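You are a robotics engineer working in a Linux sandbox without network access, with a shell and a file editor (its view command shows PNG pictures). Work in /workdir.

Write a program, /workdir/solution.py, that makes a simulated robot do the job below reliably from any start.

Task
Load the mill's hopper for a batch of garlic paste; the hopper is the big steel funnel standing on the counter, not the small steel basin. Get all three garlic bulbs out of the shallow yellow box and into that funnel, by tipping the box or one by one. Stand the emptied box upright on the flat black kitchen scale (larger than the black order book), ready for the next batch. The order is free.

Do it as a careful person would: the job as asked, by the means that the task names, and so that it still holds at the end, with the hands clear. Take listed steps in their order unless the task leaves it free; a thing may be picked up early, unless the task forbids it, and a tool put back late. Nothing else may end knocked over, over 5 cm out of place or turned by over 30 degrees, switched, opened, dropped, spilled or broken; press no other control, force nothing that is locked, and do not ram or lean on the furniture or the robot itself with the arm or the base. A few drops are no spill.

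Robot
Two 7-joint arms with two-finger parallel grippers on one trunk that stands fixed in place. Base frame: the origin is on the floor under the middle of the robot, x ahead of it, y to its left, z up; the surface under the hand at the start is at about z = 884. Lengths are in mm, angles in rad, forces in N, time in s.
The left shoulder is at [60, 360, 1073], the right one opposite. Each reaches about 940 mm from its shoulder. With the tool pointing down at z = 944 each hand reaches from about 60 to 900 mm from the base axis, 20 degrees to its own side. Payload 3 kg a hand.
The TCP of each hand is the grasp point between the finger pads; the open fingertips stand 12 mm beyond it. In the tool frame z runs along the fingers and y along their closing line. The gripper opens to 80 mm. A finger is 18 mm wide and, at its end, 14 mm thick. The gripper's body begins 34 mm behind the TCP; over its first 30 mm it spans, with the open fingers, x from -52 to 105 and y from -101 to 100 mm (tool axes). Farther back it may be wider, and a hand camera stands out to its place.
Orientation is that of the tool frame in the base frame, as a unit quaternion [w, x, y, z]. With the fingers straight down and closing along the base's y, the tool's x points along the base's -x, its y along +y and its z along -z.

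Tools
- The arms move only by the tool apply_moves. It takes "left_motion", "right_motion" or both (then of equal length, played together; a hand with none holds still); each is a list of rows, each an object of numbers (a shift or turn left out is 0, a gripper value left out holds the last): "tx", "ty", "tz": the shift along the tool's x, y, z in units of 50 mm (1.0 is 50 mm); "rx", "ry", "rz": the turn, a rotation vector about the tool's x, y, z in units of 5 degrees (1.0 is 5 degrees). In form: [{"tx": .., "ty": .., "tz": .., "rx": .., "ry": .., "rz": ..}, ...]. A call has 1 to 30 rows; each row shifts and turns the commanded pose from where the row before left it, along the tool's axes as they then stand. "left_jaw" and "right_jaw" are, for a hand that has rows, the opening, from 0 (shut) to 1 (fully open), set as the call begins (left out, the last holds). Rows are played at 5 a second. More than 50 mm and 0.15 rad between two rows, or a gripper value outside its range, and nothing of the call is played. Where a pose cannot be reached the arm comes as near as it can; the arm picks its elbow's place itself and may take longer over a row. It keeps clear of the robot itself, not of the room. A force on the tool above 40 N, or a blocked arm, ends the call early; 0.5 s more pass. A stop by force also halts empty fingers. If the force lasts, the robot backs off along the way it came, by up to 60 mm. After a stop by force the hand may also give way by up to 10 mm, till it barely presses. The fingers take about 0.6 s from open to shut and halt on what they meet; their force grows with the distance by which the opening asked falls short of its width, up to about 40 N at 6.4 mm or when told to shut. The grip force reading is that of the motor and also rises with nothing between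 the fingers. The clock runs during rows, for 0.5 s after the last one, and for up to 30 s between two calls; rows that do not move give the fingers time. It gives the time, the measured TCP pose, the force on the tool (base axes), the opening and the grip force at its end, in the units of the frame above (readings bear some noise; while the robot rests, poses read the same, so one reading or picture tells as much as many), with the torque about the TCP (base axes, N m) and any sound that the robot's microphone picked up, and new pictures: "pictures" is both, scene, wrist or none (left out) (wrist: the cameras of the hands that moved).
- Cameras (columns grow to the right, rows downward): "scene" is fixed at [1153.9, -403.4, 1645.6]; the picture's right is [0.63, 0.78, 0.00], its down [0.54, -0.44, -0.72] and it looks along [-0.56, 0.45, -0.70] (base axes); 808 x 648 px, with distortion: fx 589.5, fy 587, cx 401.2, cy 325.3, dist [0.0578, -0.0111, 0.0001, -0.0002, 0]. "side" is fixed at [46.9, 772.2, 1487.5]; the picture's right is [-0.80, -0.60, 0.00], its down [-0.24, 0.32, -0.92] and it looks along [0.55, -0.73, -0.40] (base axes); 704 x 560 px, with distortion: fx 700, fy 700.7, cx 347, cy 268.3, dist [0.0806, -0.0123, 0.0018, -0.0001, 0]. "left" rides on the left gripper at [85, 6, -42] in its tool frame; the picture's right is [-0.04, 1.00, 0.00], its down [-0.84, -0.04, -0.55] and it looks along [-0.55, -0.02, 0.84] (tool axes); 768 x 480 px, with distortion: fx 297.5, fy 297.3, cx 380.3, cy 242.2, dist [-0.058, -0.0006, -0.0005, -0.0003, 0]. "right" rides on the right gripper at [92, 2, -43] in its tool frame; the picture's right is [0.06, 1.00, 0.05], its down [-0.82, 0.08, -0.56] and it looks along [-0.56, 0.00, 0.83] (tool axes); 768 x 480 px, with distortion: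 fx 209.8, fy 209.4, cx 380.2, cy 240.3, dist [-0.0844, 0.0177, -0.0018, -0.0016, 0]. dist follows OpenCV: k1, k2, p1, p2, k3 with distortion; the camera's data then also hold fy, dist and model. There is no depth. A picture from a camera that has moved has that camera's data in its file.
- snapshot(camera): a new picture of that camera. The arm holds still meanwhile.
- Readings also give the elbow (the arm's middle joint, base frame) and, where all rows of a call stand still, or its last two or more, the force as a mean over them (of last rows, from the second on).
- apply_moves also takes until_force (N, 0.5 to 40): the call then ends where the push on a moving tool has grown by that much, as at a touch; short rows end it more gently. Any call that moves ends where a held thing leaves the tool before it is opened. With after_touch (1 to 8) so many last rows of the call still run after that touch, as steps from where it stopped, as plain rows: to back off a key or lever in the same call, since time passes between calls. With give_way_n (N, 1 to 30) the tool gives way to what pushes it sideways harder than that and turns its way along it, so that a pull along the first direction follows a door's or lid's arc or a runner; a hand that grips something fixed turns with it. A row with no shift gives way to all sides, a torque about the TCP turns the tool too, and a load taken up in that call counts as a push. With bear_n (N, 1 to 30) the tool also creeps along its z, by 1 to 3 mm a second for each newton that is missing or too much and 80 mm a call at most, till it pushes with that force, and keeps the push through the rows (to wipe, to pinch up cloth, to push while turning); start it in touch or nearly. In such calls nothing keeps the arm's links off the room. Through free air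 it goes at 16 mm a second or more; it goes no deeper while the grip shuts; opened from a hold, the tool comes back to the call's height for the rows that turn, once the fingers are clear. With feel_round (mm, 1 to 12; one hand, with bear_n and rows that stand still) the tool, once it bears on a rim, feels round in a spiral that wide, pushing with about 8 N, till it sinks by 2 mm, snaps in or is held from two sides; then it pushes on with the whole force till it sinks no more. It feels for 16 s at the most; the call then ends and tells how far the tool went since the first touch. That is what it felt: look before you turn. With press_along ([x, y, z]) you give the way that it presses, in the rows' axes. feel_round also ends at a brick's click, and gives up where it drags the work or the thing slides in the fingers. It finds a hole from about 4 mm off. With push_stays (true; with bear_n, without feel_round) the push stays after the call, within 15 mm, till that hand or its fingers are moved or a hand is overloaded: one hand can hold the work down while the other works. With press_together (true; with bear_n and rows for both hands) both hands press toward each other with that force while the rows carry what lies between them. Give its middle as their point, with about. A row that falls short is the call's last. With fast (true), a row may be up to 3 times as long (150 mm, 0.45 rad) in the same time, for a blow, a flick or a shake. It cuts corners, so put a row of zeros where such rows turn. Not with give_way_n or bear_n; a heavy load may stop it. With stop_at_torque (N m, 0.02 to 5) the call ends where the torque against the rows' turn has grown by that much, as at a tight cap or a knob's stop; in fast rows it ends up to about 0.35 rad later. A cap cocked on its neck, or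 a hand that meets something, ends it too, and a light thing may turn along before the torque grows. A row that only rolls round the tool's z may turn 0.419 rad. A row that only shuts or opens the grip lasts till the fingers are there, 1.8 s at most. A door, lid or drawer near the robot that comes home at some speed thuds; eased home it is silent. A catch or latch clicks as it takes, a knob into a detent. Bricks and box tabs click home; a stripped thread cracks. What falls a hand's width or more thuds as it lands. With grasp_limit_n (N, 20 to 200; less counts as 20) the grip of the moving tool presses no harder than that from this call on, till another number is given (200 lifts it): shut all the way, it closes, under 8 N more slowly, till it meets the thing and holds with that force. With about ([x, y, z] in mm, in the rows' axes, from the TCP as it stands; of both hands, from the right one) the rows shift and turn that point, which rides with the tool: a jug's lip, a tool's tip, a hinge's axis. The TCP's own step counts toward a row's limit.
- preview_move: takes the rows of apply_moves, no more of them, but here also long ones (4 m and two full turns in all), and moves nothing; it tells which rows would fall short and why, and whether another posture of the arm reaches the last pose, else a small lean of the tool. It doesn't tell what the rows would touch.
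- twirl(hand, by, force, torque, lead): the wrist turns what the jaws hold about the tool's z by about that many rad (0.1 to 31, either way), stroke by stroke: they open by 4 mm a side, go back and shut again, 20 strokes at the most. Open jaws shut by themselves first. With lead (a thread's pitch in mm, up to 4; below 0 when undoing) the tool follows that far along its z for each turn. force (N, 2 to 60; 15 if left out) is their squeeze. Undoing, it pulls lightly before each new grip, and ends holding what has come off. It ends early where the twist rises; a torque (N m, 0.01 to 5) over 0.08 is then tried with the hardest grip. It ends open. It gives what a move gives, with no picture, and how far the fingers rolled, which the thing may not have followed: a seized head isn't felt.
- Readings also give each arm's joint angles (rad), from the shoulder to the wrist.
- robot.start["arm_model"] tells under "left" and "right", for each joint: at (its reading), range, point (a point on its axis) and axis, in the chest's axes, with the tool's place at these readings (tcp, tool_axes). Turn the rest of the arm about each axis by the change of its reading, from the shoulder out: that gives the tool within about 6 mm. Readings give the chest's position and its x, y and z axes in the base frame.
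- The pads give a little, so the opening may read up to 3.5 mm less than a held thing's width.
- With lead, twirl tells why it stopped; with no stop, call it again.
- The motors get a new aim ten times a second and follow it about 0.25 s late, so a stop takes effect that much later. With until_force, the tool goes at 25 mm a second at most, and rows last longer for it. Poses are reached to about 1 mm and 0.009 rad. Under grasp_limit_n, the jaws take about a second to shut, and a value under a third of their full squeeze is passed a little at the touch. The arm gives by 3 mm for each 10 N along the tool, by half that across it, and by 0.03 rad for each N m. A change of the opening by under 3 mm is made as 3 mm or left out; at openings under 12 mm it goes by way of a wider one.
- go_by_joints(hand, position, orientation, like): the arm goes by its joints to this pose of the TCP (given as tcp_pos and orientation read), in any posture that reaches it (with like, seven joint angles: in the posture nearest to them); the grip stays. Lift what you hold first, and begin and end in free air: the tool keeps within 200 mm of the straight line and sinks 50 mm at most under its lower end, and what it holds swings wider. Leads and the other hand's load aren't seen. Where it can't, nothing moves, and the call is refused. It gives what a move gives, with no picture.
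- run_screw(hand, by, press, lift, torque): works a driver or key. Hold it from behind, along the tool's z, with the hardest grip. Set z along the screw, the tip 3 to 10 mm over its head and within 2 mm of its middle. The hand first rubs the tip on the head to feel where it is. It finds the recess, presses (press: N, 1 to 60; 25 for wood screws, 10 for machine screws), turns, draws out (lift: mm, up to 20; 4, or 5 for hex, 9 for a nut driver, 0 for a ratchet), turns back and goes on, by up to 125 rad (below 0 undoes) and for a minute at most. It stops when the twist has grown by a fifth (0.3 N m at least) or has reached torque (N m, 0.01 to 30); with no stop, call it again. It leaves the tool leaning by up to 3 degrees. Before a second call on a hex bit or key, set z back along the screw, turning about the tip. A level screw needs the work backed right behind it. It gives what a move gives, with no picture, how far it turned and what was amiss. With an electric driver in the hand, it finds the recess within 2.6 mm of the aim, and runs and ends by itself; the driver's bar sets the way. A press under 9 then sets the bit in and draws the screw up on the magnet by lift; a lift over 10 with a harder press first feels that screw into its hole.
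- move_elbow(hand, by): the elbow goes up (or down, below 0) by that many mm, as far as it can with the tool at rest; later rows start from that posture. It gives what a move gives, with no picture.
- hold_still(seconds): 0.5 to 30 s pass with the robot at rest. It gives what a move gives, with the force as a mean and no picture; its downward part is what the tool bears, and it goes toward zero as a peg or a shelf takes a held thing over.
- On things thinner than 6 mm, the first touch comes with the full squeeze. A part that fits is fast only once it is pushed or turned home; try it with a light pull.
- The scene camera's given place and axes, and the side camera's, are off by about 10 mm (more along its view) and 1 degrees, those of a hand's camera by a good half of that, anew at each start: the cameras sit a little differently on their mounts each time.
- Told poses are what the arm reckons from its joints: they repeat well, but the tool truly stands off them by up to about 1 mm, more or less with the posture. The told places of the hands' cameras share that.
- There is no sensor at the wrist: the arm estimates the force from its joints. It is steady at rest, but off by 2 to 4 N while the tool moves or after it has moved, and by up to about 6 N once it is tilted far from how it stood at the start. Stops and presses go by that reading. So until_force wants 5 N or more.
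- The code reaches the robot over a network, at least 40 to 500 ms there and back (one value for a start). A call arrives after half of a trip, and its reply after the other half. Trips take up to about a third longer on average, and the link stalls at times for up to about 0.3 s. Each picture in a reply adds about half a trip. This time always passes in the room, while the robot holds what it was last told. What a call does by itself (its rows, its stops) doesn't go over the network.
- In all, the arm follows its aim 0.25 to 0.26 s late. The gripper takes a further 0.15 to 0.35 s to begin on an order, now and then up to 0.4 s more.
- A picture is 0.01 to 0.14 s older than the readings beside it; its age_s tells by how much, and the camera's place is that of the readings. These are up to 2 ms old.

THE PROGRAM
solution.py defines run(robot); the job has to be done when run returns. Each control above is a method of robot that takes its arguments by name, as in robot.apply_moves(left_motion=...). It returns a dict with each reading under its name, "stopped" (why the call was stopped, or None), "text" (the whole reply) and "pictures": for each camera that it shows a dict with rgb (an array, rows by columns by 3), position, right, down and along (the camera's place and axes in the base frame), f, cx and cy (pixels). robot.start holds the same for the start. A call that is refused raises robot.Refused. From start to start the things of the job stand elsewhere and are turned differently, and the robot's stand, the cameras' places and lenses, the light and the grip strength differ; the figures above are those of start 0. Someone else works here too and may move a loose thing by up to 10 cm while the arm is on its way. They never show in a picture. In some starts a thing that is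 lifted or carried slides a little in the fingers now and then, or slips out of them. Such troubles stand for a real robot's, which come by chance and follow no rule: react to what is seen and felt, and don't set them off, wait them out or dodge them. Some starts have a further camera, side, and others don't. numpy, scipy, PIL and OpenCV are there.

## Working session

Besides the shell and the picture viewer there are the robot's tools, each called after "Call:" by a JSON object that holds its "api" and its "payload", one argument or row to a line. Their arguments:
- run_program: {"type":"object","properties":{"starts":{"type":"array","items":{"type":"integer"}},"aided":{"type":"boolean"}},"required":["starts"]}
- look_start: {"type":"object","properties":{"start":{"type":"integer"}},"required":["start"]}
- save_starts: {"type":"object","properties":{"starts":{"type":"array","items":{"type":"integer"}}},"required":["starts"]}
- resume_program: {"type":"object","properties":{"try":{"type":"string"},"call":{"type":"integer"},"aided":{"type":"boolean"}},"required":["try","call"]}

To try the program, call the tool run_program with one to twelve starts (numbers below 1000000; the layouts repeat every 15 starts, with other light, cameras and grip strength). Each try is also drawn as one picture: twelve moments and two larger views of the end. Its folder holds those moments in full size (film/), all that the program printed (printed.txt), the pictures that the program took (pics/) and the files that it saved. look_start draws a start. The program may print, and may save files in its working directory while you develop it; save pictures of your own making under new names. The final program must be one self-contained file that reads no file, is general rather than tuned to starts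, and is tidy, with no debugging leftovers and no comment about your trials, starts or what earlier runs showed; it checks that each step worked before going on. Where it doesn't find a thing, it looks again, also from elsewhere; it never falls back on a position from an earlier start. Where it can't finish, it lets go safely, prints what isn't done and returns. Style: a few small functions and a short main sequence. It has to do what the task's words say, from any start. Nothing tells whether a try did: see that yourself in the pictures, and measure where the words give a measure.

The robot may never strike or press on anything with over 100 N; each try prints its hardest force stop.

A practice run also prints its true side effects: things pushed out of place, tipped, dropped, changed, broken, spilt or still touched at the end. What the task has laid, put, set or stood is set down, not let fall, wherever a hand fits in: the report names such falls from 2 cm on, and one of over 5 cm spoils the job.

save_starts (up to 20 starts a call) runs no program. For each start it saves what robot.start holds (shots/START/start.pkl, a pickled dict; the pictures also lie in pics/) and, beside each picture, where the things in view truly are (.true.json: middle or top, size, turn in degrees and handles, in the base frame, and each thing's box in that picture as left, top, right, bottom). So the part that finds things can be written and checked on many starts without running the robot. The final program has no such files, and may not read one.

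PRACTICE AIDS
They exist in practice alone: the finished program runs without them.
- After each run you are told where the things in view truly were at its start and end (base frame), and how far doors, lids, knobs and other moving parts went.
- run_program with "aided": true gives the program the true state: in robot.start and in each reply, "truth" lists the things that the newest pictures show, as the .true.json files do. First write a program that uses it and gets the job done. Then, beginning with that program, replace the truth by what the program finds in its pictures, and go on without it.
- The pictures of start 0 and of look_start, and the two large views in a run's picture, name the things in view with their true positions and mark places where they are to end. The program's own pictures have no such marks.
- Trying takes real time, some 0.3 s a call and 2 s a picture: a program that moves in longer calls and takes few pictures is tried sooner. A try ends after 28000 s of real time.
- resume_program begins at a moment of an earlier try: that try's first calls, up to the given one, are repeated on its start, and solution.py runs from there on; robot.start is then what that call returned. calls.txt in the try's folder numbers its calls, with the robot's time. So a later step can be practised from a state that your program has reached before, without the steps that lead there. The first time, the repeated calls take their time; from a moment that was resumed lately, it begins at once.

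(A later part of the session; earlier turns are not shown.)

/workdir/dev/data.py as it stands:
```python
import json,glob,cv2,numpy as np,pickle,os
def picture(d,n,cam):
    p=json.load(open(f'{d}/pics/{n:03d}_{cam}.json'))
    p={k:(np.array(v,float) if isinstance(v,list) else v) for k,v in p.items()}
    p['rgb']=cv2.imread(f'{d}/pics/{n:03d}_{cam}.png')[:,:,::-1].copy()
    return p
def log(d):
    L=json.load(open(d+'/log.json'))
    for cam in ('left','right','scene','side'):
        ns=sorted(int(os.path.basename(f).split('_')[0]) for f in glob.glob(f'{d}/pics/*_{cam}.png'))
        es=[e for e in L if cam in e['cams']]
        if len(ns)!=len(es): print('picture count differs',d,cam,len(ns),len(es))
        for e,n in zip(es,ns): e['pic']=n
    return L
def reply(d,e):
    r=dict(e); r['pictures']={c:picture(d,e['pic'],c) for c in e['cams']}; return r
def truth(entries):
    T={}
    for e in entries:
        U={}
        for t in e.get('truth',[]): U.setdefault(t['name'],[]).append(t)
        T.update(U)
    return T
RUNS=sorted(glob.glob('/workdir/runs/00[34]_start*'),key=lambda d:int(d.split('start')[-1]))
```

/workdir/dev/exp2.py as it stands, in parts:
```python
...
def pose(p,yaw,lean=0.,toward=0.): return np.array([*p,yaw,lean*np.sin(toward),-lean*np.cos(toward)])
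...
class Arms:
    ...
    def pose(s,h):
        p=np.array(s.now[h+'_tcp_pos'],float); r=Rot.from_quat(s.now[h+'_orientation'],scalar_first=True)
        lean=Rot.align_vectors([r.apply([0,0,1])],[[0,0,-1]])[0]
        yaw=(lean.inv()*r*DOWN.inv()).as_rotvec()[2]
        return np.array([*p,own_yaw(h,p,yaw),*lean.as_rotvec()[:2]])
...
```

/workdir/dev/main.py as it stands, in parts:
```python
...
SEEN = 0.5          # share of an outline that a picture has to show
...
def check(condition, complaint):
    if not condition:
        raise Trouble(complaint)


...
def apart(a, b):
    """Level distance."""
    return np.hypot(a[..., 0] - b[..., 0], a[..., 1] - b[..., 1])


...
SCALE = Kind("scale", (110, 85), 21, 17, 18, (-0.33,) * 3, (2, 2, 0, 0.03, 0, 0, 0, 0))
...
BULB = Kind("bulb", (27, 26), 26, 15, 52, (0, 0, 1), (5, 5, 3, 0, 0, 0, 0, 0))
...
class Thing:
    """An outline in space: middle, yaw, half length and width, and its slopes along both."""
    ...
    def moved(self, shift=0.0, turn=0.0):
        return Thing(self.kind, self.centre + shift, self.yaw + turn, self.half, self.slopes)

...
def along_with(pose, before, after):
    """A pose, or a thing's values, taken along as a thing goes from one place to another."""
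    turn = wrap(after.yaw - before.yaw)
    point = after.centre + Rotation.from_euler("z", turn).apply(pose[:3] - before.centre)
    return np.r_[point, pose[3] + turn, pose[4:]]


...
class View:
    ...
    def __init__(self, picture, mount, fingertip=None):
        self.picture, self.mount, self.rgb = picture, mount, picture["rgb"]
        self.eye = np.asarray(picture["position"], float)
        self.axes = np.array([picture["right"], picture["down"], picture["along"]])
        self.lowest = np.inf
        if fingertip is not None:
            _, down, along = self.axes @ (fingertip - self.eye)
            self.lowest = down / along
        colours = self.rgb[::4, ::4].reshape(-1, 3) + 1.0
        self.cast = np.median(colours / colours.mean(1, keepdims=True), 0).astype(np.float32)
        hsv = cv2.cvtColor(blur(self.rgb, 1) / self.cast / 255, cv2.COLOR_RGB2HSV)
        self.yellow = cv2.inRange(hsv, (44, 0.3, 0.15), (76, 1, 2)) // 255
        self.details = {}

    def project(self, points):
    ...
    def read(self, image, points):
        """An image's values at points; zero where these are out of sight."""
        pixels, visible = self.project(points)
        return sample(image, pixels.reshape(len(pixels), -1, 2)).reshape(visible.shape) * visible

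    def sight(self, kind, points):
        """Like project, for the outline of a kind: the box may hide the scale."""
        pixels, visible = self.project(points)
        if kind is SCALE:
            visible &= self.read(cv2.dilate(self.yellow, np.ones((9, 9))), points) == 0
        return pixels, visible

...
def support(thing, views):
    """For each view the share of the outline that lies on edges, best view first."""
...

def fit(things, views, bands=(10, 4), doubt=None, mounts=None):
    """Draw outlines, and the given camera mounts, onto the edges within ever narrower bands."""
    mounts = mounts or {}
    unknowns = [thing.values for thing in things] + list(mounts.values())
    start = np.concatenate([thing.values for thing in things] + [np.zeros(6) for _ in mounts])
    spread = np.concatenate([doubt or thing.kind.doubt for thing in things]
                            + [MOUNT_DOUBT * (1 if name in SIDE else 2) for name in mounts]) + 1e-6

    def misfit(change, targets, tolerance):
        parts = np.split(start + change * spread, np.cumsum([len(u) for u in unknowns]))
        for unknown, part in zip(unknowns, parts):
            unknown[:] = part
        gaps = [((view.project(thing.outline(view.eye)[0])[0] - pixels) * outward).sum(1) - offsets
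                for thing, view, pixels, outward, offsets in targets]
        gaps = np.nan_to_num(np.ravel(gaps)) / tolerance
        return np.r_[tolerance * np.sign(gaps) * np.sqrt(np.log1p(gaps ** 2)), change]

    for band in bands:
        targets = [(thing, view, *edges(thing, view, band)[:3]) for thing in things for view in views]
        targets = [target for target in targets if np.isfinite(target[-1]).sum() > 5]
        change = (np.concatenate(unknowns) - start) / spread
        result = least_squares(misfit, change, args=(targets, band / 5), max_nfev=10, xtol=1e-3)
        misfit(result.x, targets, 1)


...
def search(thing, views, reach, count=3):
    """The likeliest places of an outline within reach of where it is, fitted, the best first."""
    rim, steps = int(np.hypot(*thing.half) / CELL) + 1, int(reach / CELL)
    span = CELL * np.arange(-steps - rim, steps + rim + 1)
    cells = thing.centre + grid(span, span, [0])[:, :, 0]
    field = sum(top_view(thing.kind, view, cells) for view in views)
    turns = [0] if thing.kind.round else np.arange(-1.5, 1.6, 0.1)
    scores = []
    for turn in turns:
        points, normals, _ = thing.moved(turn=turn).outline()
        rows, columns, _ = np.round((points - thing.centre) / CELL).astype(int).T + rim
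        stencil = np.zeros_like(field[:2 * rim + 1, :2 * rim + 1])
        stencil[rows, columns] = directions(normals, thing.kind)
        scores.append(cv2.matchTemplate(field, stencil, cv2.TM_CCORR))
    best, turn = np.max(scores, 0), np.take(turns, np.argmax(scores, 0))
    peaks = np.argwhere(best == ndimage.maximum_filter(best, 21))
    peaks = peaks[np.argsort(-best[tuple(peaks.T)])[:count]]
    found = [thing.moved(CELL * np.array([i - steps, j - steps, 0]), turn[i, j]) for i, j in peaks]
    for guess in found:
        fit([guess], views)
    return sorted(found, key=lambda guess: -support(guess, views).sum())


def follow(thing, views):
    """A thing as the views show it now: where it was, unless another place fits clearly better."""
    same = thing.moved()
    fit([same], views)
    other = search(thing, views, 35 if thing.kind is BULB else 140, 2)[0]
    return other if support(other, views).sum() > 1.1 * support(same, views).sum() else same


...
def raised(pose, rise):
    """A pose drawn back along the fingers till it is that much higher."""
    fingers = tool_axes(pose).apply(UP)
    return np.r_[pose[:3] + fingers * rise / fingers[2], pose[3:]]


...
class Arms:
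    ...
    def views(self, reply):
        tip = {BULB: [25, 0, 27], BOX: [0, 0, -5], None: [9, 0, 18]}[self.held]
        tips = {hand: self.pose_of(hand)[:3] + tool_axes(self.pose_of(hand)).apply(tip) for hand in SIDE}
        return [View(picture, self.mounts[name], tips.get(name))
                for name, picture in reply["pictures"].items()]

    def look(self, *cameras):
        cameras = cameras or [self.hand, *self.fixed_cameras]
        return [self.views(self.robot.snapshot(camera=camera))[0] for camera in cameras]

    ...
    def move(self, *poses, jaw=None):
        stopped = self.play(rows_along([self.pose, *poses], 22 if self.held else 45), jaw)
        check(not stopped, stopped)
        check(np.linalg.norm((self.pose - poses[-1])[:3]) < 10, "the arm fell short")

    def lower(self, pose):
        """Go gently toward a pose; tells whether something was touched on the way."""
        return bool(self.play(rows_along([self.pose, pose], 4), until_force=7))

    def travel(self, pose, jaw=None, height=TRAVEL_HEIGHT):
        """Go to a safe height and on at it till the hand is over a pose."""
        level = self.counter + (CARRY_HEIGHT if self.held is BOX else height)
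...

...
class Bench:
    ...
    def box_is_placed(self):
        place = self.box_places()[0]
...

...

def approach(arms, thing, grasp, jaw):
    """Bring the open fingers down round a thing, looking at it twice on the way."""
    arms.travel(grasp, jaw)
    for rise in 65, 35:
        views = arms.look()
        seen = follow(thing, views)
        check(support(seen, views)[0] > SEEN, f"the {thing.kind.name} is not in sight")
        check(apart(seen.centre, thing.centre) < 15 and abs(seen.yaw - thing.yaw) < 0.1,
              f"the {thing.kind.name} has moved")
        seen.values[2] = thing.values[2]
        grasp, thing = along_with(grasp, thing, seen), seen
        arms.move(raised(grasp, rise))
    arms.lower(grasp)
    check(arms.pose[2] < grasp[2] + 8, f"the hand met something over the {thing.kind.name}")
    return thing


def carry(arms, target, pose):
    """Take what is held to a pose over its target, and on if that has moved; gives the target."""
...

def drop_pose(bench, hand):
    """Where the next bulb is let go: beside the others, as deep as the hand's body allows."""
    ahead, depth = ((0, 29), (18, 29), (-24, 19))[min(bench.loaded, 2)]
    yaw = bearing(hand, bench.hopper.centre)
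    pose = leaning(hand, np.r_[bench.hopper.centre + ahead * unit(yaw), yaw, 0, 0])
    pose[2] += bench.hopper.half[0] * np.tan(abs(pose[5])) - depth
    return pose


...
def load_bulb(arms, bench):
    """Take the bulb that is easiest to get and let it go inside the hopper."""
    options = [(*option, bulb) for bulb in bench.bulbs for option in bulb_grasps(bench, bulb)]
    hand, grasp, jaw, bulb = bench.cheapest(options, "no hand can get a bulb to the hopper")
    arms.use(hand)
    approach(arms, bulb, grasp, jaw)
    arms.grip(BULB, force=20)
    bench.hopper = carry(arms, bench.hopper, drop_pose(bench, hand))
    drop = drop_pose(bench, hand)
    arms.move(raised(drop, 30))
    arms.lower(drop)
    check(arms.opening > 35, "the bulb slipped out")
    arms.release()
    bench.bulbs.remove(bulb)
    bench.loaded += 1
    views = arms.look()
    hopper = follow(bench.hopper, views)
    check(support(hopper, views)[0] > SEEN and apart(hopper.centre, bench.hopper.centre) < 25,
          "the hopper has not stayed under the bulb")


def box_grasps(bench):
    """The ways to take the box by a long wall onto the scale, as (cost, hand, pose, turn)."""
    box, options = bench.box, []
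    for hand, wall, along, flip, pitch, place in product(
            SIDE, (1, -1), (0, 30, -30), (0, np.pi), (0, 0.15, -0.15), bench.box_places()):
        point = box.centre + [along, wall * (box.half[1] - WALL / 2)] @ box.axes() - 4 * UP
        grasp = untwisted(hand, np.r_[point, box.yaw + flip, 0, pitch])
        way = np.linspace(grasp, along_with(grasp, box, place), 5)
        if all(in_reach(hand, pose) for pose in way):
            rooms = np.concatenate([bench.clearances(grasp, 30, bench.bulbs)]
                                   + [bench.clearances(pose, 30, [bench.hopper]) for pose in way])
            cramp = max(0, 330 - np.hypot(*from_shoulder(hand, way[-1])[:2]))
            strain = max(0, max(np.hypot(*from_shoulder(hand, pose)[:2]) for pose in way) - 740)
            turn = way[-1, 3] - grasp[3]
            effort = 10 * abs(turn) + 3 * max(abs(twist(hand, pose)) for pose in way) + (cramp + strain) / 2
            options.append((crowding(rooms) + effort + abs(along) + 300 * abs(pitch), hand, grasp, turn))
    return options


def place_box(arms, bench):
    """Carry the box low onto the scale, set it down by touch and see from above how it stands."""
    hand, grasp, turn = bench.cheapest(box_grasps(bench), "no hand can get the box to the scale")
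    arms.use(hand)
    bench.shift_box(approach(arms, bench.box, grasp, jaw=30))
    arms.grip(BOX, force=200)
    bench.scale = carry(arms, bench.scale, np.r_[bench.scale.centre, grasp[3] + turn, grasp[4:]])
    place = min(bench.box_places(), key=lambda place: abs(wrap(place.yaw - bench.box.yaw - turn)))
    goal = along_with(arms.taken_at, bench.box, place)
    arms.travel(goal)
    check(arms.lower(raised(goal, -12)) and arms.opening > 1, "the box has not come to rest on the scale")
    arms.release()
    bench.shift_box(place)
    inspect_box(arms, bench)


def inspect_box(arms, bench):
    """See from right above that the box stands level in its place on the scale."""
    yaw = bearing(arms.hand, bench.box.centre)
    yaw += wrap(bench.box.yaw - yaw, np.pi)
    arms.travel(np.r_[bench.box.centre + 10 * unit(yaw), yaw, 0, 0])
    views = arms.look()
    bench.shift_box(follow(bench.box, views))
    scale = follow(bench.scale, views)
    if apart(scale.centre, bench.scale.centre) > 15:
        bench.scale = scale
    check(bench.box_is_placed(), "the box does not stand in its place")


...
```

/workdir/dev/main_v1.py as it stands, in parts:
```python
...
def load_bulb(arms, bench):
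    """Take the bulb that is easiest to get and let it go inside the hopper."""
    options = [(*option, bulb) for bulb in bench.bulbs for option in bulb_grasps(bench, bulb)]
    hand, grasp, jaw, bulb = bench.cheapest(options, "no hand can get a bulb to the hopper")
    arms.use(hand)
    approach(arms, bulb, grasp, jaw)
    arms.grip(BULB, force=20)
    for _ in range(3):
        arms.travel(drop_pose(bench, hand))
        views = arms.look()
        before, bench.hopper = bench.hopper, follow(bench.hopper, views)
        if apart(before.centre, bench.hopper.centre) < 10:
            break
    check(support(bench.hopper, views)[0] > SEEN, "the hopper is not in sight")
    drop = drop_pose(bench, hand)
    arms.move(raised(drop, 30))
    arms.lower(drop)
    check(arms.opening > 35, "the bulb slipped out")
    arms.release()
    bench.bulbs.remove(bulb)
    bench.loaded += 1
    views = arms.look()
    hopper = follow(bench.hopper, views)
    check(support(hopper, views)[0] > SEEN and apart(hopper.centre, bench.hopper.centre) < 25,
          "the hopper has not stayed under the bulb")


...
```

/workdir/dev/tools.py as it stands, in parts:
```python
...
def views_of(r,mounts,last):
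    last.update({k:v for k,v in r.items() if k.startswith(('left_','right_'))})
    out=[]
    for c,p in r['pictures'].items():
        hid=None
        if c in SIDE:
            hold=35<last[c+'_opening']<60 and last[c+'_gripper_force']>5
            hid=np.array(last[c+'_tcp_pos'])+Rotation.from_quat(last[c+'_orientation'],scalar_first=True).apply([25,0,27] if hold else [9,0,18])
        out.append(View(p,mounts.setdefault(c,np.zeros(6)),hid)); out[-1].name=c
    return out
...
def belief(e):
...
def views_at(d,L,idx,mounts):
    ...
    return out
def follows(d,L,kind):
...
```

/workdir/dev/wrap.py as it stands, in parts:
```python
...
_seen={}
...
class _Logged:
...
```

View /workdir/v/sc2.png

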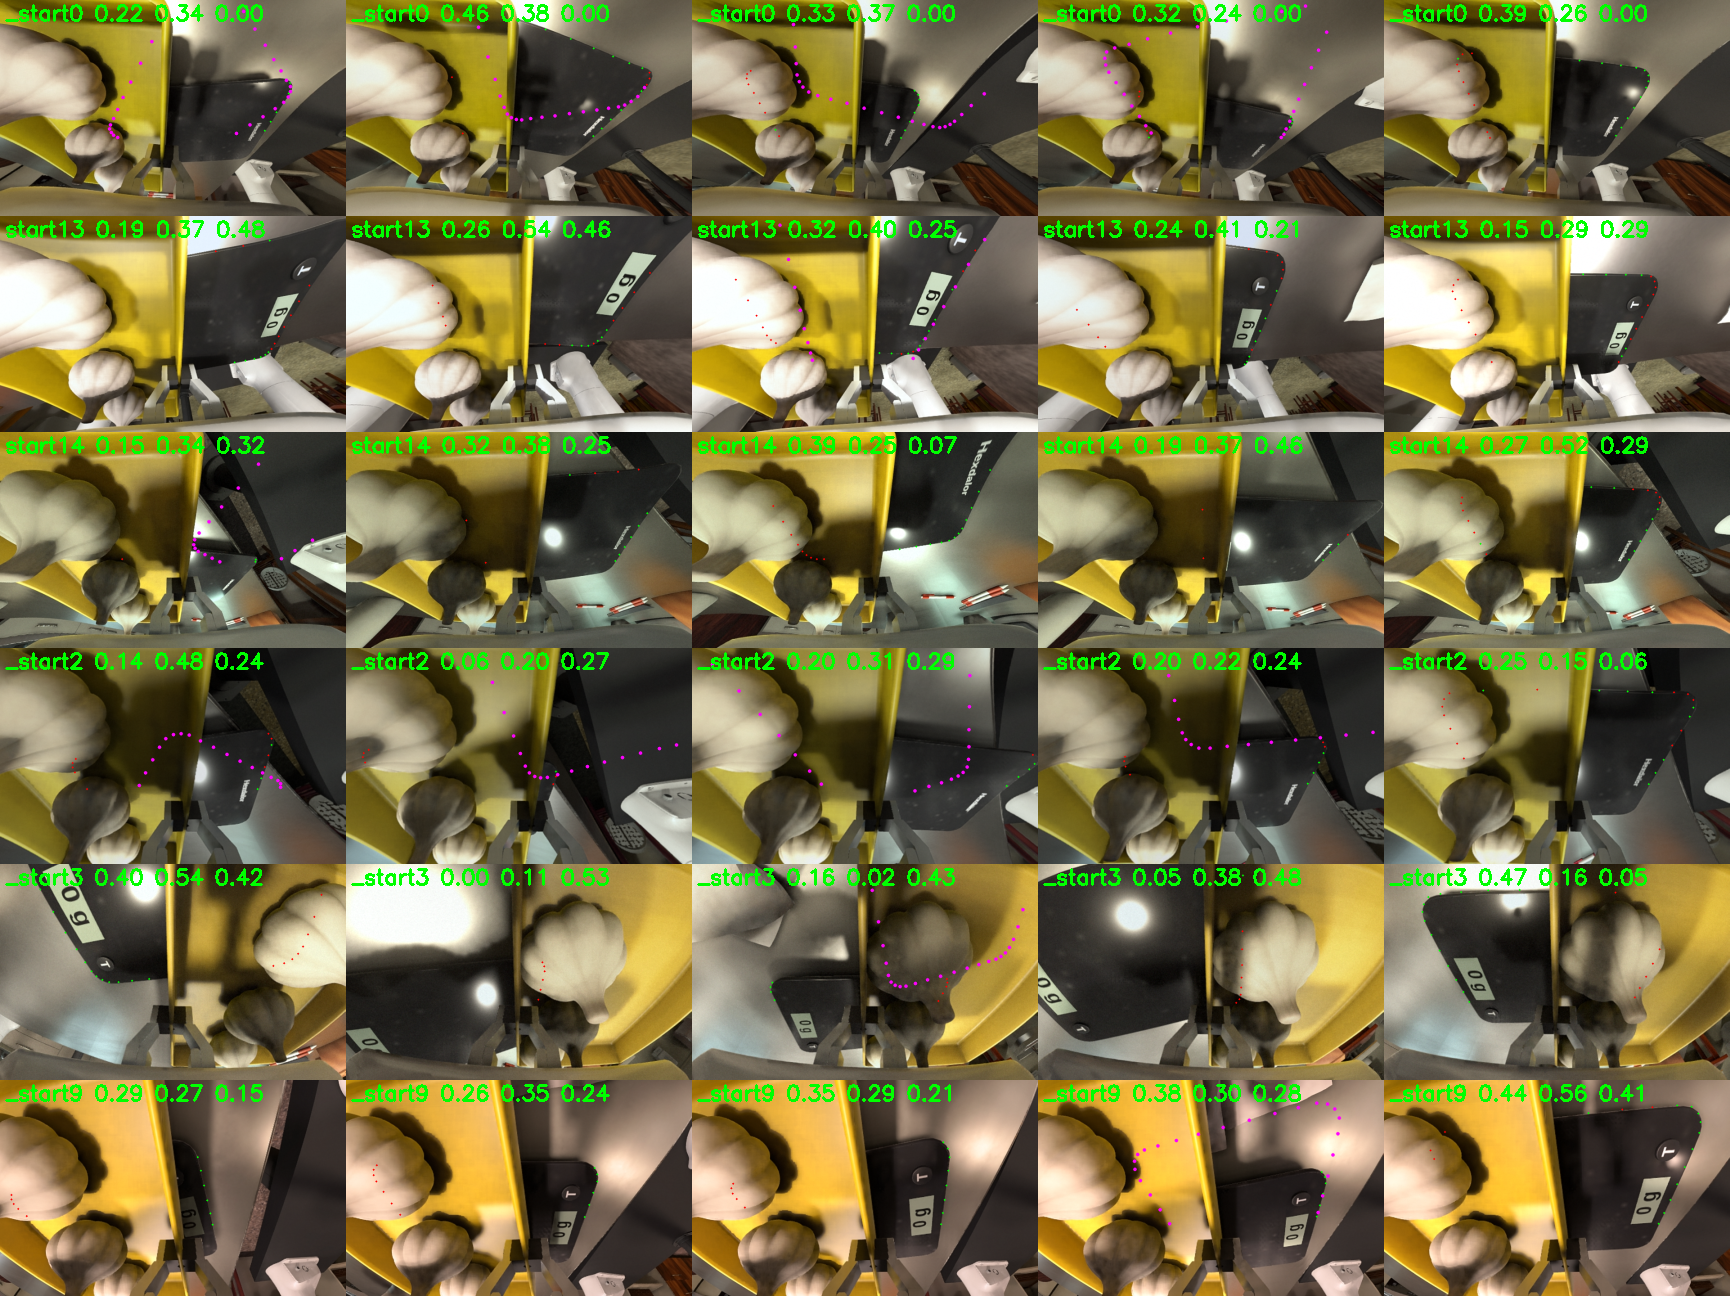

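```bash
cd /workdir/dev && python - <<'E'
s=open('tools.py').read()
s=s.replace("apply([25,0,27] if hold else [9,0,18])","apply([25,0,27] if hold else [0,0,-10] if 1<last[c+'_opening']<12 else [9,0,18])")
open('tools.py','w').write(s)
s=open('main.py').read()
def rep(a,b):
    global s
    assert s.count(a)==1,(s.count(a),a)
    s=s.replace(a,b)
rep('BOX: [0, 0, -5]','BOX: [0, 0, -10]')
rep('np.arange(-1.5, 1.6, 0.1)','np.arange(-reach, reach + 1, 35) / 350')
rep('''        self.details = {}
''','''        self.covered = cv2.dilate(self.yellow, np.ones((9, 9)))
        for contour in cv2.findContours(self.yellow, cv2.RETR_EXTERNAL, cv2.CHAIN_APPROX_SIMPLE)[0]:
            cv2.fillConvexPoly(self.covered, cv2.convexHull(contour), 1)
        self.details = {}
''')
rep('self.read(cv2.dilate(self.yellow, np.ones((9, 9))), points)','self.read(self.covered, points)')
open('main.py','w').write(s)
E
cat > t18.py <<'E'
from tools import *
import main
np.set_printoptions(precision=2)
for d in sorted(glob.glob('../runs/009*')):
    L=log(d); mounts,box,scale,hop,_=belief(L[28])
    for f,idx in follows(d,L,'scale'):
        if f['where'] not in('carry','inspect_box'): continue
        V=views_at(d,L,idx,mounts); a=f['before']; b=Thing(SCALE,a[:3],a[3],a[4:6])
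        same=b.moved(); fit([same],V); t=scale.moved(); fit([t],V)
        C=search(b,V,140,6); ok=lambda c:apart(c.centre,scale.centre)<6
        S=lambda c:f"{support(c,V).sum():.2f}{'*' if ok(c) else ' '}"
        print(d[-7:],f['where'][:5],'true',S(t),np.array([support(t,[v])[0] for v in V]),'same',S(same),'|',*[S(c) for c in C])
E
time python t18.py
```

```text
_start0 carry true 1.02* [0.68 0.34 0.  ] same 0.20  | 1.02* 0.55  0.55  0.53  0.50  0.43 
_start0 carry true 1.08* [0.71 0.37 0.  ] same 0.13  | 1.08* 0.76  0.58  0.55  0.44  0.30 
_start0 carry true 0.96* [0.62 0.35 0.  ] same 0.33  | 0.73  0.71  0.53  0.50  0.44  0.36 
_start0 carry true 0.81* [0.56 0.26 0.  ] same 0.41  | 0.64  0.59  0.52  0.46  0.42  0.36 
_start0 carry true 0.96* [0.69 0.27 0.  ] same 1.00* | 1.00* 0.65  0.58  0.50  0.49  0.36 
_start0 inspe true 0.96* [0.73 0.23 0.  ] same 0.96* | 0.96* 0.80  0.79  0.44  0.40  0.23 
_start0 inspe true 1.00* [0.67 0.33 0.  ] same 0.24  | 1.00* 0.72  0.71  0.52  0.31  0.24 
_start0 inspe true 1.44* [0.69 0.23 0.52] same 0.08  | 1.44* 0.80  0.80  0.61  0.39  0.19 
start13 carry true 1.22* [0.31 0.43 0.48] same 0.10  | 1.24* 0.76  0.62  0.54  0.35  0.25 
start13 carry true 1.33* [0.35 0.52 0.46] same 0.22  | 1.29* 0.58  0.46  0.45  0.35  0.23 
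start13 carry true 1.13* [0.5  0.38 0.25] same 0.07  | 0.69  0.51  0.41  0.39  0.35  0.33 
start13 carry true 1.15* [0.57 0.35 0.24] same 0.00  | 1.15* 0.68  0.43  0.43  0.34  0.21 
start13 carry true 1.30* [0.61 0.29 0.41] same 1.30* | 1.30* 0.55  0.41  0.30  0.17  0.13 
start13 inspe true 1.44* [0.65 0.56 0.23] same 1.48* | 1.44* 0.79  0.61  0.26  0.23  0.13 
start13 inspe true 0.83* [0.6  0.23 0.  ] same 0.14  | 0.80* 0.32  0.30  0.23  0.17  0.16 
start13 inspe true 0.82* [0.54 0.29 0.  ] same 0.03  | 0.86* 0.41  0.28  0.28  0.28  0.26 
start14 carry true 1.10* [0.47 0.31 0.32] same 0.19  | 0.57  0.46  0.46  0.45  0.35  0.35 
start14 carry true 1.33* [0.6  0.43 0.3 ] same 0.63  | 1.33* 0.46  0.39  0.36  0.31  0.25 
start14 carry true 0.91* [0.52 0.28 0.11] same 0.07  | 0.78* 0.58  0.55  0.39  0.33  0.29 
start14 carry true 1.44* [0.55 0.37 0.52] same 0.24  | 1.46* 0.73  0.66  0.50  0.46  0.43 
start14 carry true 1.51* [0.64 0.56 0.32] same 1.51* | 1.51* 0.57  0.52  0.44  0.35  0.27 
start14 inspe true 1.08* [0.66 0.27 0.15] same 1.14* | 1.14* 0.44  0.37  0.36  0.34  0.25 
start14 inspe true 1.57* [0.63 0.35 0.58] same 0.03  | 1.53* 0.51  0.49  0.31  0.26  0.25 
start14 inspe true 1.67* [0.68 0.41 0.58] same 0.03  | 1.61* 0.58  0.55  0.44  0.44  0.31 
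_start2 carry true 0.92* [0.33 0.35 0.24] same 0.10  | 1.04* 0.33  0.29  0.26  0.24  0.23 
_start2 carry true 0.61* [0.15 0.21 0.25] same 0.00  | 0.33  0.31  0.28  0.27  0.23  0.20 
_start2 carry true 1.14* [0.48 0.31 0.35] same 0.11  | 0.52  0.46  0.37  0.35  0.27  0.26 
_start2 carry true 1.02* [0.52 0.31 0.19] same 0.14  | 0.37  0.36  0.27  0.24  0.21  0.14 
_start2 carry true 0.75* [0.55 0.15 0.06] same 0.75* | 0.40  0.35  0.34  0.30  0.26  0.23 
_start2 inspe true 1.02* [0.69 0.21 0.12] same 1.04* | 1.04* 0.59  0.54  0.40  0.38  0.25 
_start2 inspe true 0.83* [0.63 0.2  0.  ] same 0.00  | 0.82* 0.54  0.51  0.43  0.33  0.31 
_start2 inspe true 0.87* [0.55 0.32 0.  ] same 0.00  | 0.87* 0.57  0.42  0.39  0.31  0.27 
_start3 carry true 1.54* [0.46 0.54 0.54] same 0.12  | 1.54* 0.62  0.35  0.35  0.34  0.24 
_start3 carry true 0.69* [0.   0.11 0.59] same 0.14  | 0.66* 0.46  0.45  0.31  0.31  0.24 
_start3 carry true 0.86* [0.33 0.02 0.5 ] same 0.11  | 0.90* 0.63  0.38  0.38  0.37  0.32 
_start3 carry true 1.22* [0.28 0.38 0.56] same 0.23  | 1.22* 0.81  0.37  0.34  0.33  0.30 
_start3 carry true 0.83* [0.61 0.13 0.09] same 0.80* | 0.80* 0.51  0.39  0.36  0.30  0.20 
_start3 inspe true 0.80* [0.66 0.14 0.  ] same 0.80* | 0.80* 0.44  0.38  0.36  0.33  0.31 
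_start3 inspe true 1.28* [0.71 0.41 0.15] same 0.03  | 1.26* 0.53  0.50  0.49  0.30  0.24 
_start9 carry true 0.94* [0.5  0.29 0.15] same 0.13  | 0.94* 0.43  0.41  0.37  0.32  0.22 
_start9 carry true 1.13* [0.5  0.35 0.28] same 0.17  | 1.13* 0.68  0.48  0.38  0.33  0.29 
_start9 carry true 1.04* [0.54 0.26 0.24] same 0.66  | 1.04* 0.67  0.64  0.57  0.44  0.43 
_start9 carry true 1.17* [0.61 0.29 0.28] same 0.48  | 1.18* 0.63  0.61  0.57  0.48  0.29 
_start9 carry true 1.65* [0.68 0.56 0.41] same 1.65* | 1.65* 0.55  0.43  0.33  0.30  0.13 
_start9 inspe true 1.64* [0.74 0.62 0.29] same 1.64* | 1.64* 0.49  0.44  0.42  0.40  0.37 
_start9 inspe true 1.41* [0.71 0.6  0.09] same 0.76  | 1.40* 0.45  0.40  0.36  0.35  0.33 
_start9 inspe true 1.32* [0.72 0.52 0.08] same 0.05  | 1.32* 0.44  0.41  0.41  0.31  0.29 
real	0m37.333s
user	0m37.184s
sys	0m0.448s
```

```bash
cd /workdir/dev && cat > t18.py <<'E'
from tools import *
import main
np.set_printoptions(precision=2)
for d in sorted(glob.glob('../runs/009*'))+sorted(glob.glob('../runs/00[78]*')):
    L=log(d); mounts,box,scale,hop,_=belief(L[28 if '009' in d else -1])
    for f,idx in follows(d,L,'scale'):
      if f['where'] not in('carry','inspect_box'): continue
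      out=[]
      for n in 3,2:
        V=views_at(d,L,idx,mounts)[:n]; a=f['before']; b=Thing(SCALE,a[:3],a[3],a[4:6])
        same=b.moved(); fit([same],V); t=scale.moved(); fit([t],V)
        C=search(b,V,140,3); ok=lambda c:apart(c.centre,scale.centre)<6
        S=lambda c:np.linalg.norm(support(c,V))
        out.append(f"true {S(t):.2f} same {S(same):.2f}{'*' if ok(same) else ' '} best {support(same,V)[0]:.2f} found {int(any(map(ok,C)))} false {max(S(c) for c in C if not ok(c)):.2f}")
      print(d[-7:],f['where'][:5],' | '.join(out))
E
time python t18.py
```

```text
_start0 carry true 0.76 same 0.14  best 0.11 found 1 false 0.41 | true 0.76 same 0.07  best 0.07 found 1 false 0.34
_start0 carry true 0.80 same 0.09  best 0.07 found 1 false 0.48 | true 0.80 same 0.08  best 0.07 found 1 false 0.51
_start0 carry true 0.71 same 0.24  best 0.18 found 0 false 0.50 | true 0.71 same 0.24  best 0.18 found 1 false 0.39
_start0 carry true 0.61 same 0.27  best 0.23 found 0 false 0.44 | true 0.61 same 0.26  best 0.26 found 1 false 0.42
_start0 carry true 0.74 same 0.75* best 0.69 found 0 false 0.44 | true 0.74 same 0.75* best 0.69 found 1 false 0.38
_start0 inspe true 0.77 same 0.77* best 0.73 found 1 false 0.50 | true 0.77 same 0.77* best 0.73 found 1 false 0.50
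_start0 inspe true 0.75 same 0.16  best 0.14 found 1 false 0.49 | true 0.75 same 0.16  best 0.14 found 1 false 0.49
_start0 inspe true 0.89 same 0.08  best 0.08 found 1 false 0.50 | true 0.73 same 0.08  best 0.08 found 1 false 0.52
start13 carry true 0.71 same 0.08  best 0.07 found 1 false 0.50 | true 0.53 same 0.08  best 0.07 found 1 false 0.39
start13 carry true 0.78 same 0.19  best 0.19 found 1 false 0.38 | true 0.59 same 0.19  best 0.19 found 0 false 0.39
start13 carry true 0.68 same 0.05  best 0.04 found 0 false 0.35 | true 0.63 same 0.03  best 0.03 found 0 false 0.36
start13 carry true 0.71 same 0.00  best 0.00 found 1 false 0.42 | true 0.69 same 0.00  best 0.00 found 1 false 0.33
start13 carry true 0.79 same 0.79* best 0.61 found 1 false 0.38 | true 0.67 same 0.67* best 0.61 found 1 false 0.34
start13 inspe true 0.89 same 0.91* best 0.65 found 1 false 0.52 | true 0.86 same 0.88* best 0.65 found 1 false 0.42
start13 inspe true 0.64 same 0.10  best 0.08 found 1 false 0.24 | true 0.64 same 0.06  best 0.06 found 1 false 0.27
start13 inspe true 0.61 same 0.03  best 0.03 found 1 false 0.37 | true 0.61 same 0.03  best 0.03 found 1 false 0.20
start14 carry true 0.65 same 0.11  best 0.08 found 0 false 0.34 | true 0.56 same 0.10  best 0.08 found 0 false 0.38
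start14 carry true 0.80 same 0.40  best 0.35 found 1 false 0.33 | true 0.74 same 0.03  best 0.03 found 1 false 0.40
start14 carry true 0.60 same 0.05  best 0.04 found 1 false 0.39 | true 0.59 same 0.05  best 0.04 found 0 false 0.60
start14 carry true 0.84 same 0.18  best 0.18 found 1 false 0.45 | true 0.63 same 0.12  best 0.12 found 1 false 0.50
start14 carry true 0.90 same 0.90* best 0.64 found 1 false 0.38 | true 0.85 same 0.85* best 0.64 found 1 false 0.40
start14 inspe true 0.72 same 0.74* best 0.66 found 1 false 0.27 | true 0.71 same 0.71* best 0.66 found 1 false 0.24
start14 inspe true 0.93 same 0.03  best 0.03 found 1 false 0.35 | true 0.72 same 0.03  best 0.03 found 1 false 0.24
start14 inspe true 0.98 same 0.03  best 0.03 found 1 false 0.34 | true 0.76 same 0.03  best 0.03 found 1 false 0.29
_start2 carry true 0.54 same 0.08  best 0.08 found 1 false 0.20 | true 0.48 same 0.08  best 0.08 found 0 false 0.41
_start2 carry true 0.36 same 0.00  best 0.00 found 0 false 0.23 | true 0.23 same 0.00  best 0.00 found 0 false 0.29
_start2 carry true 0.67 same 0.08  best 0.08 found 0 false 0.39 | true 0.63 same 0.08  best 0.08 found 1 false 0.27
_start2 carry true 0.63 same 0.10  best 0.08 found 0 false 0.27 | true 0.60 same 0.10  best 0.08 found 0 false 0.44
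_start2 carry true 0.57 same 0.57* best 0.55 found 0 false 0.26 | true 0.57 same 0.57* best 0.55 found 1 false 0.26
_start2 inspe true 0.73 same 0.75* best 0.70 found 1 false 0.35 | true 0.72 same 0.73* best 0.70 found 1 false 0.23
_start2 inspe true 0.66 same 0.00  best 0.00 found 1 false 0.41 | true 0.66 same 0.00  best 0.00 found 1 false 0.42
_start2 inspe true 0.64 same 0.00  best 0.00 found 1 false 0.26 | true 0.64 same 0.00  best 0.00 found 1 false 0.25
_start3 carry true 0.89 same 0.09  best 0.09 found 1 false 0.35 | true 0.69 same 0.09  best 0.09 found 1 false 0.29
_start3 carry true 0.60 same 0.10  best 0.07 found 1 false 0.31 | true 0.11 same 0.10  best 0.07 found 0 false 0.31
_start3 carry true 0.60 same 0.08  best 0.08 found 1 false 0.37 | true 0.37 same 0.08  best 0.08 found 0 false 0.36
_start3 carry true 0.73 same 0.21  best 0.21 found 1 false 0.52 | true 0.48 same 0.21  best 0.21 found 1 false 0.51
_start3 carry true 0.63 same 0.60* best 0.58 found 1 false 0.31 | true 0.62 same 0.60* best 0.58 found 1 false 0.29
_start3 inspe true 0.67 same 0.67* best 0.66 found 1 false 0.29 | true 0.67 same 0.67* best 0.66 found 1 false 0.29
_start3 inspe true 0.84 same 0.03  best 0.03 found 1 false 0.39 | true 0.82 same 0.03  best 0.03 found 1 false 0.33
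_start9 carry true 0.60 same 0.10  best 0.09 found 1 false 0.36 | true 0.58 same 0.10  best 0.09 found 1 false 0.30
_start9 carry true 0.67 same 0.13  best 0.12 found 1 false 0.45 | true 0.61 same 0.13  best 0.12 found 1 false 0.51
_start9 carry true 0.64 same 0.46  best 0.33 found 1 false 0.47 | true 0.60 same 0.46  best 0.33 found 1 false 0.48
_start9 carry true 0.73 same 0.28  best 0.19 found 1 false 0.41 | true 0.68 same 0.24  best 0.19 found 1 false 0.32
_start9 carry true 0.97 same 0.97* best 0.68 found 1 false 0.38 | true 0.88 same 0.88* best 0.68 found 1 false 0.40
_start9 inspe true 1.00 same 1.00* best 0.74 found 1 false 0.34 | true 0.96 same 0.96* best 0.74 found 1 false 0.34
_start9 inspe true 0.94 same 0.55  best 0.44 found 1 false 0.32 | true 0.93 same 0.55  best 0.44 found 1 false 0.33
_start9 inspe true 0.89 same 0.05  best 0.05 found 1 false 0.34 | true 0.89 same 0.05  best 0.05 found 1 false 0.26Traceback (most recent call last):
  File "/workdir/dev/t18.py", line 6, in <module>
    for f,idx in follows(d,L,'scale'):
                 ~~~~~~~^^^^^^^^^^^^^
  File "/workdir/dev/tools.py", line 36, in follows
    for f in json.load(open(d+'/follow.json')):
                       ~~~~^^^^^^^^^^^^^^^^^^
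FileNotFoundError: [Errno 2] No such file or directory: '../runs/007_start0/follow.json'

real	0m50.432s
user	0m50.102s
sys	0m1.036s
```

```bash
cd /workdir/dev && python - <<'E'
s=open('main.py').read()
def rep(a,b):
    global s
    assert s.count(a)==1,(s.count(a),a)
    s=s.replace(a,b)
def cut(a,b,new):
    global s
    i=s.index(a); j=s.index(b,i); s=s[:i]+new+s[j:]
rep('''def fit(things, views,''','''def merit(thing, views):
    """The support of all views in one figure, in which a good view outweighs several poor ones."""
    return np.linalg.norm(support(thing, views))


def fit(things, views,''')
rep('-support(guess, views).sum())','-merit(guess, views))')
rep('support(other, views).sum() > 1.1 * support(same, views).sum()','merit(other, views) > 1.1 * merit(same, views)')
rep('else 140, 2)[0]','else 140)[0]')
cut('def approach(','def drop_pose','''def confirm(thing, views):
    """A thing as the views show it, provided that it is still about where it was."""
    seen = follow(thing, views)
    check(apart(seen.centre, thing.centre) < 15 and abs(seen.yaw - thing.yaw) < 0.1
          and merit(seen, views) > 0.8 * SEEN, f"the {thing.kind.name} is not seen in its place")
    return seen


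def approach(arms, thing, grasp, jaw):
    """Bring the open fingers down round a thing, looking at it twice on the way."""
    arms.travel(grasp, jaw)
    for rise in 65, 35:
        seen = confirm(thing, arms.look())
        seen.values[2] = thing.values[2]
        grasp, thing = along_with(grasp, thing, seen), seen
        arms.move(raised(grasp, rise))
    arms.lower(grasp)
    check(arms.pose[2] < grasp[2] + 8, f"the hand met something over the {thing.kind.name}")
    return thing


''')
rep('''    bench.hopper = carry(arms, bench.hopper, drop_pose(bench, hand))
''','''    arms.travel(drop_pose(bench, hand))
    bench.hopper = confirm(bench.hopper, arms.look())
''')
cut('''    views = arms.look()
    hopper = follow(bench.hopper''','def box_grasps','''    bench.hopper = confirm(bench.hopper, arms.look())


''')
rep('''    bench.scale = carry(arms, bench.scale, np.r_[bench.scale.centre, grasp[3] + turn, grasp[4:]])
''','''    arms.travel(np.r_[bench.scale.centre, grasp[3] + turn, grasp[4:]])      # half the scale shows here
    bench.scale = confirm(bench.scale, arms.look())
''')
cut('''    scale = follow(bench.scale, views)
    if apart''','''    check(bench.box_is_placed(), "the box does''','''    bench.scale = confirm(bench.scale, views)
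''')
open('main.py','w').write(s)
E
cat > hook_slip.py <<'E'

# ---- test: the held thing is let go at a random moment of its carry ----
_rng=np.random.default_rng(); _plan={'bulb':3,'box':1}; _left=[None]
def _hook(s,name,kw):
    a=_seen.get('Arms')
    if name!='apply_moves' or not a or not a.held: _left[0]=None; return
    if not _plan[a.held.name] or 'until_force' in kw: return
    key=a.hand+'_motion'
    if _left[0] is None: _left[0]=int(_rng.integers(1,27 if a.held is BULB else 20))
    rows=kw[key]
    if _left[0]>len(rows): _left[0]-=len(rows); return
    k=_left[0]; _plan[a.held.name]-=1; _left[0]=None
    s._r.apply_moves(**{key:rows[:k]})
    r=s._r.apply_moves(**{key:(rows[k:]+[{}]*3)[:3],a.hand+'_jaw':1 if a.held is BULB else .3}) if a.held is BULB else s._r.apply_moves(**{key:[{}]*3,a.hand+'_jaw':.3})
    r=dict(s._r.apply_moves(**{key:[{}]*6,a.hand+'_jaw':0})); r['stopped']='fake slip'
    print('SLIP',a.held.name,np.round(r[a.hand+'_tcp_pos']),r[a.hand+'_opening'])
    return r
_Logged.hook=_hook
E
cat main.py wrap.py hook_slip.py > ../solution.py
```

```text
(no output)
```

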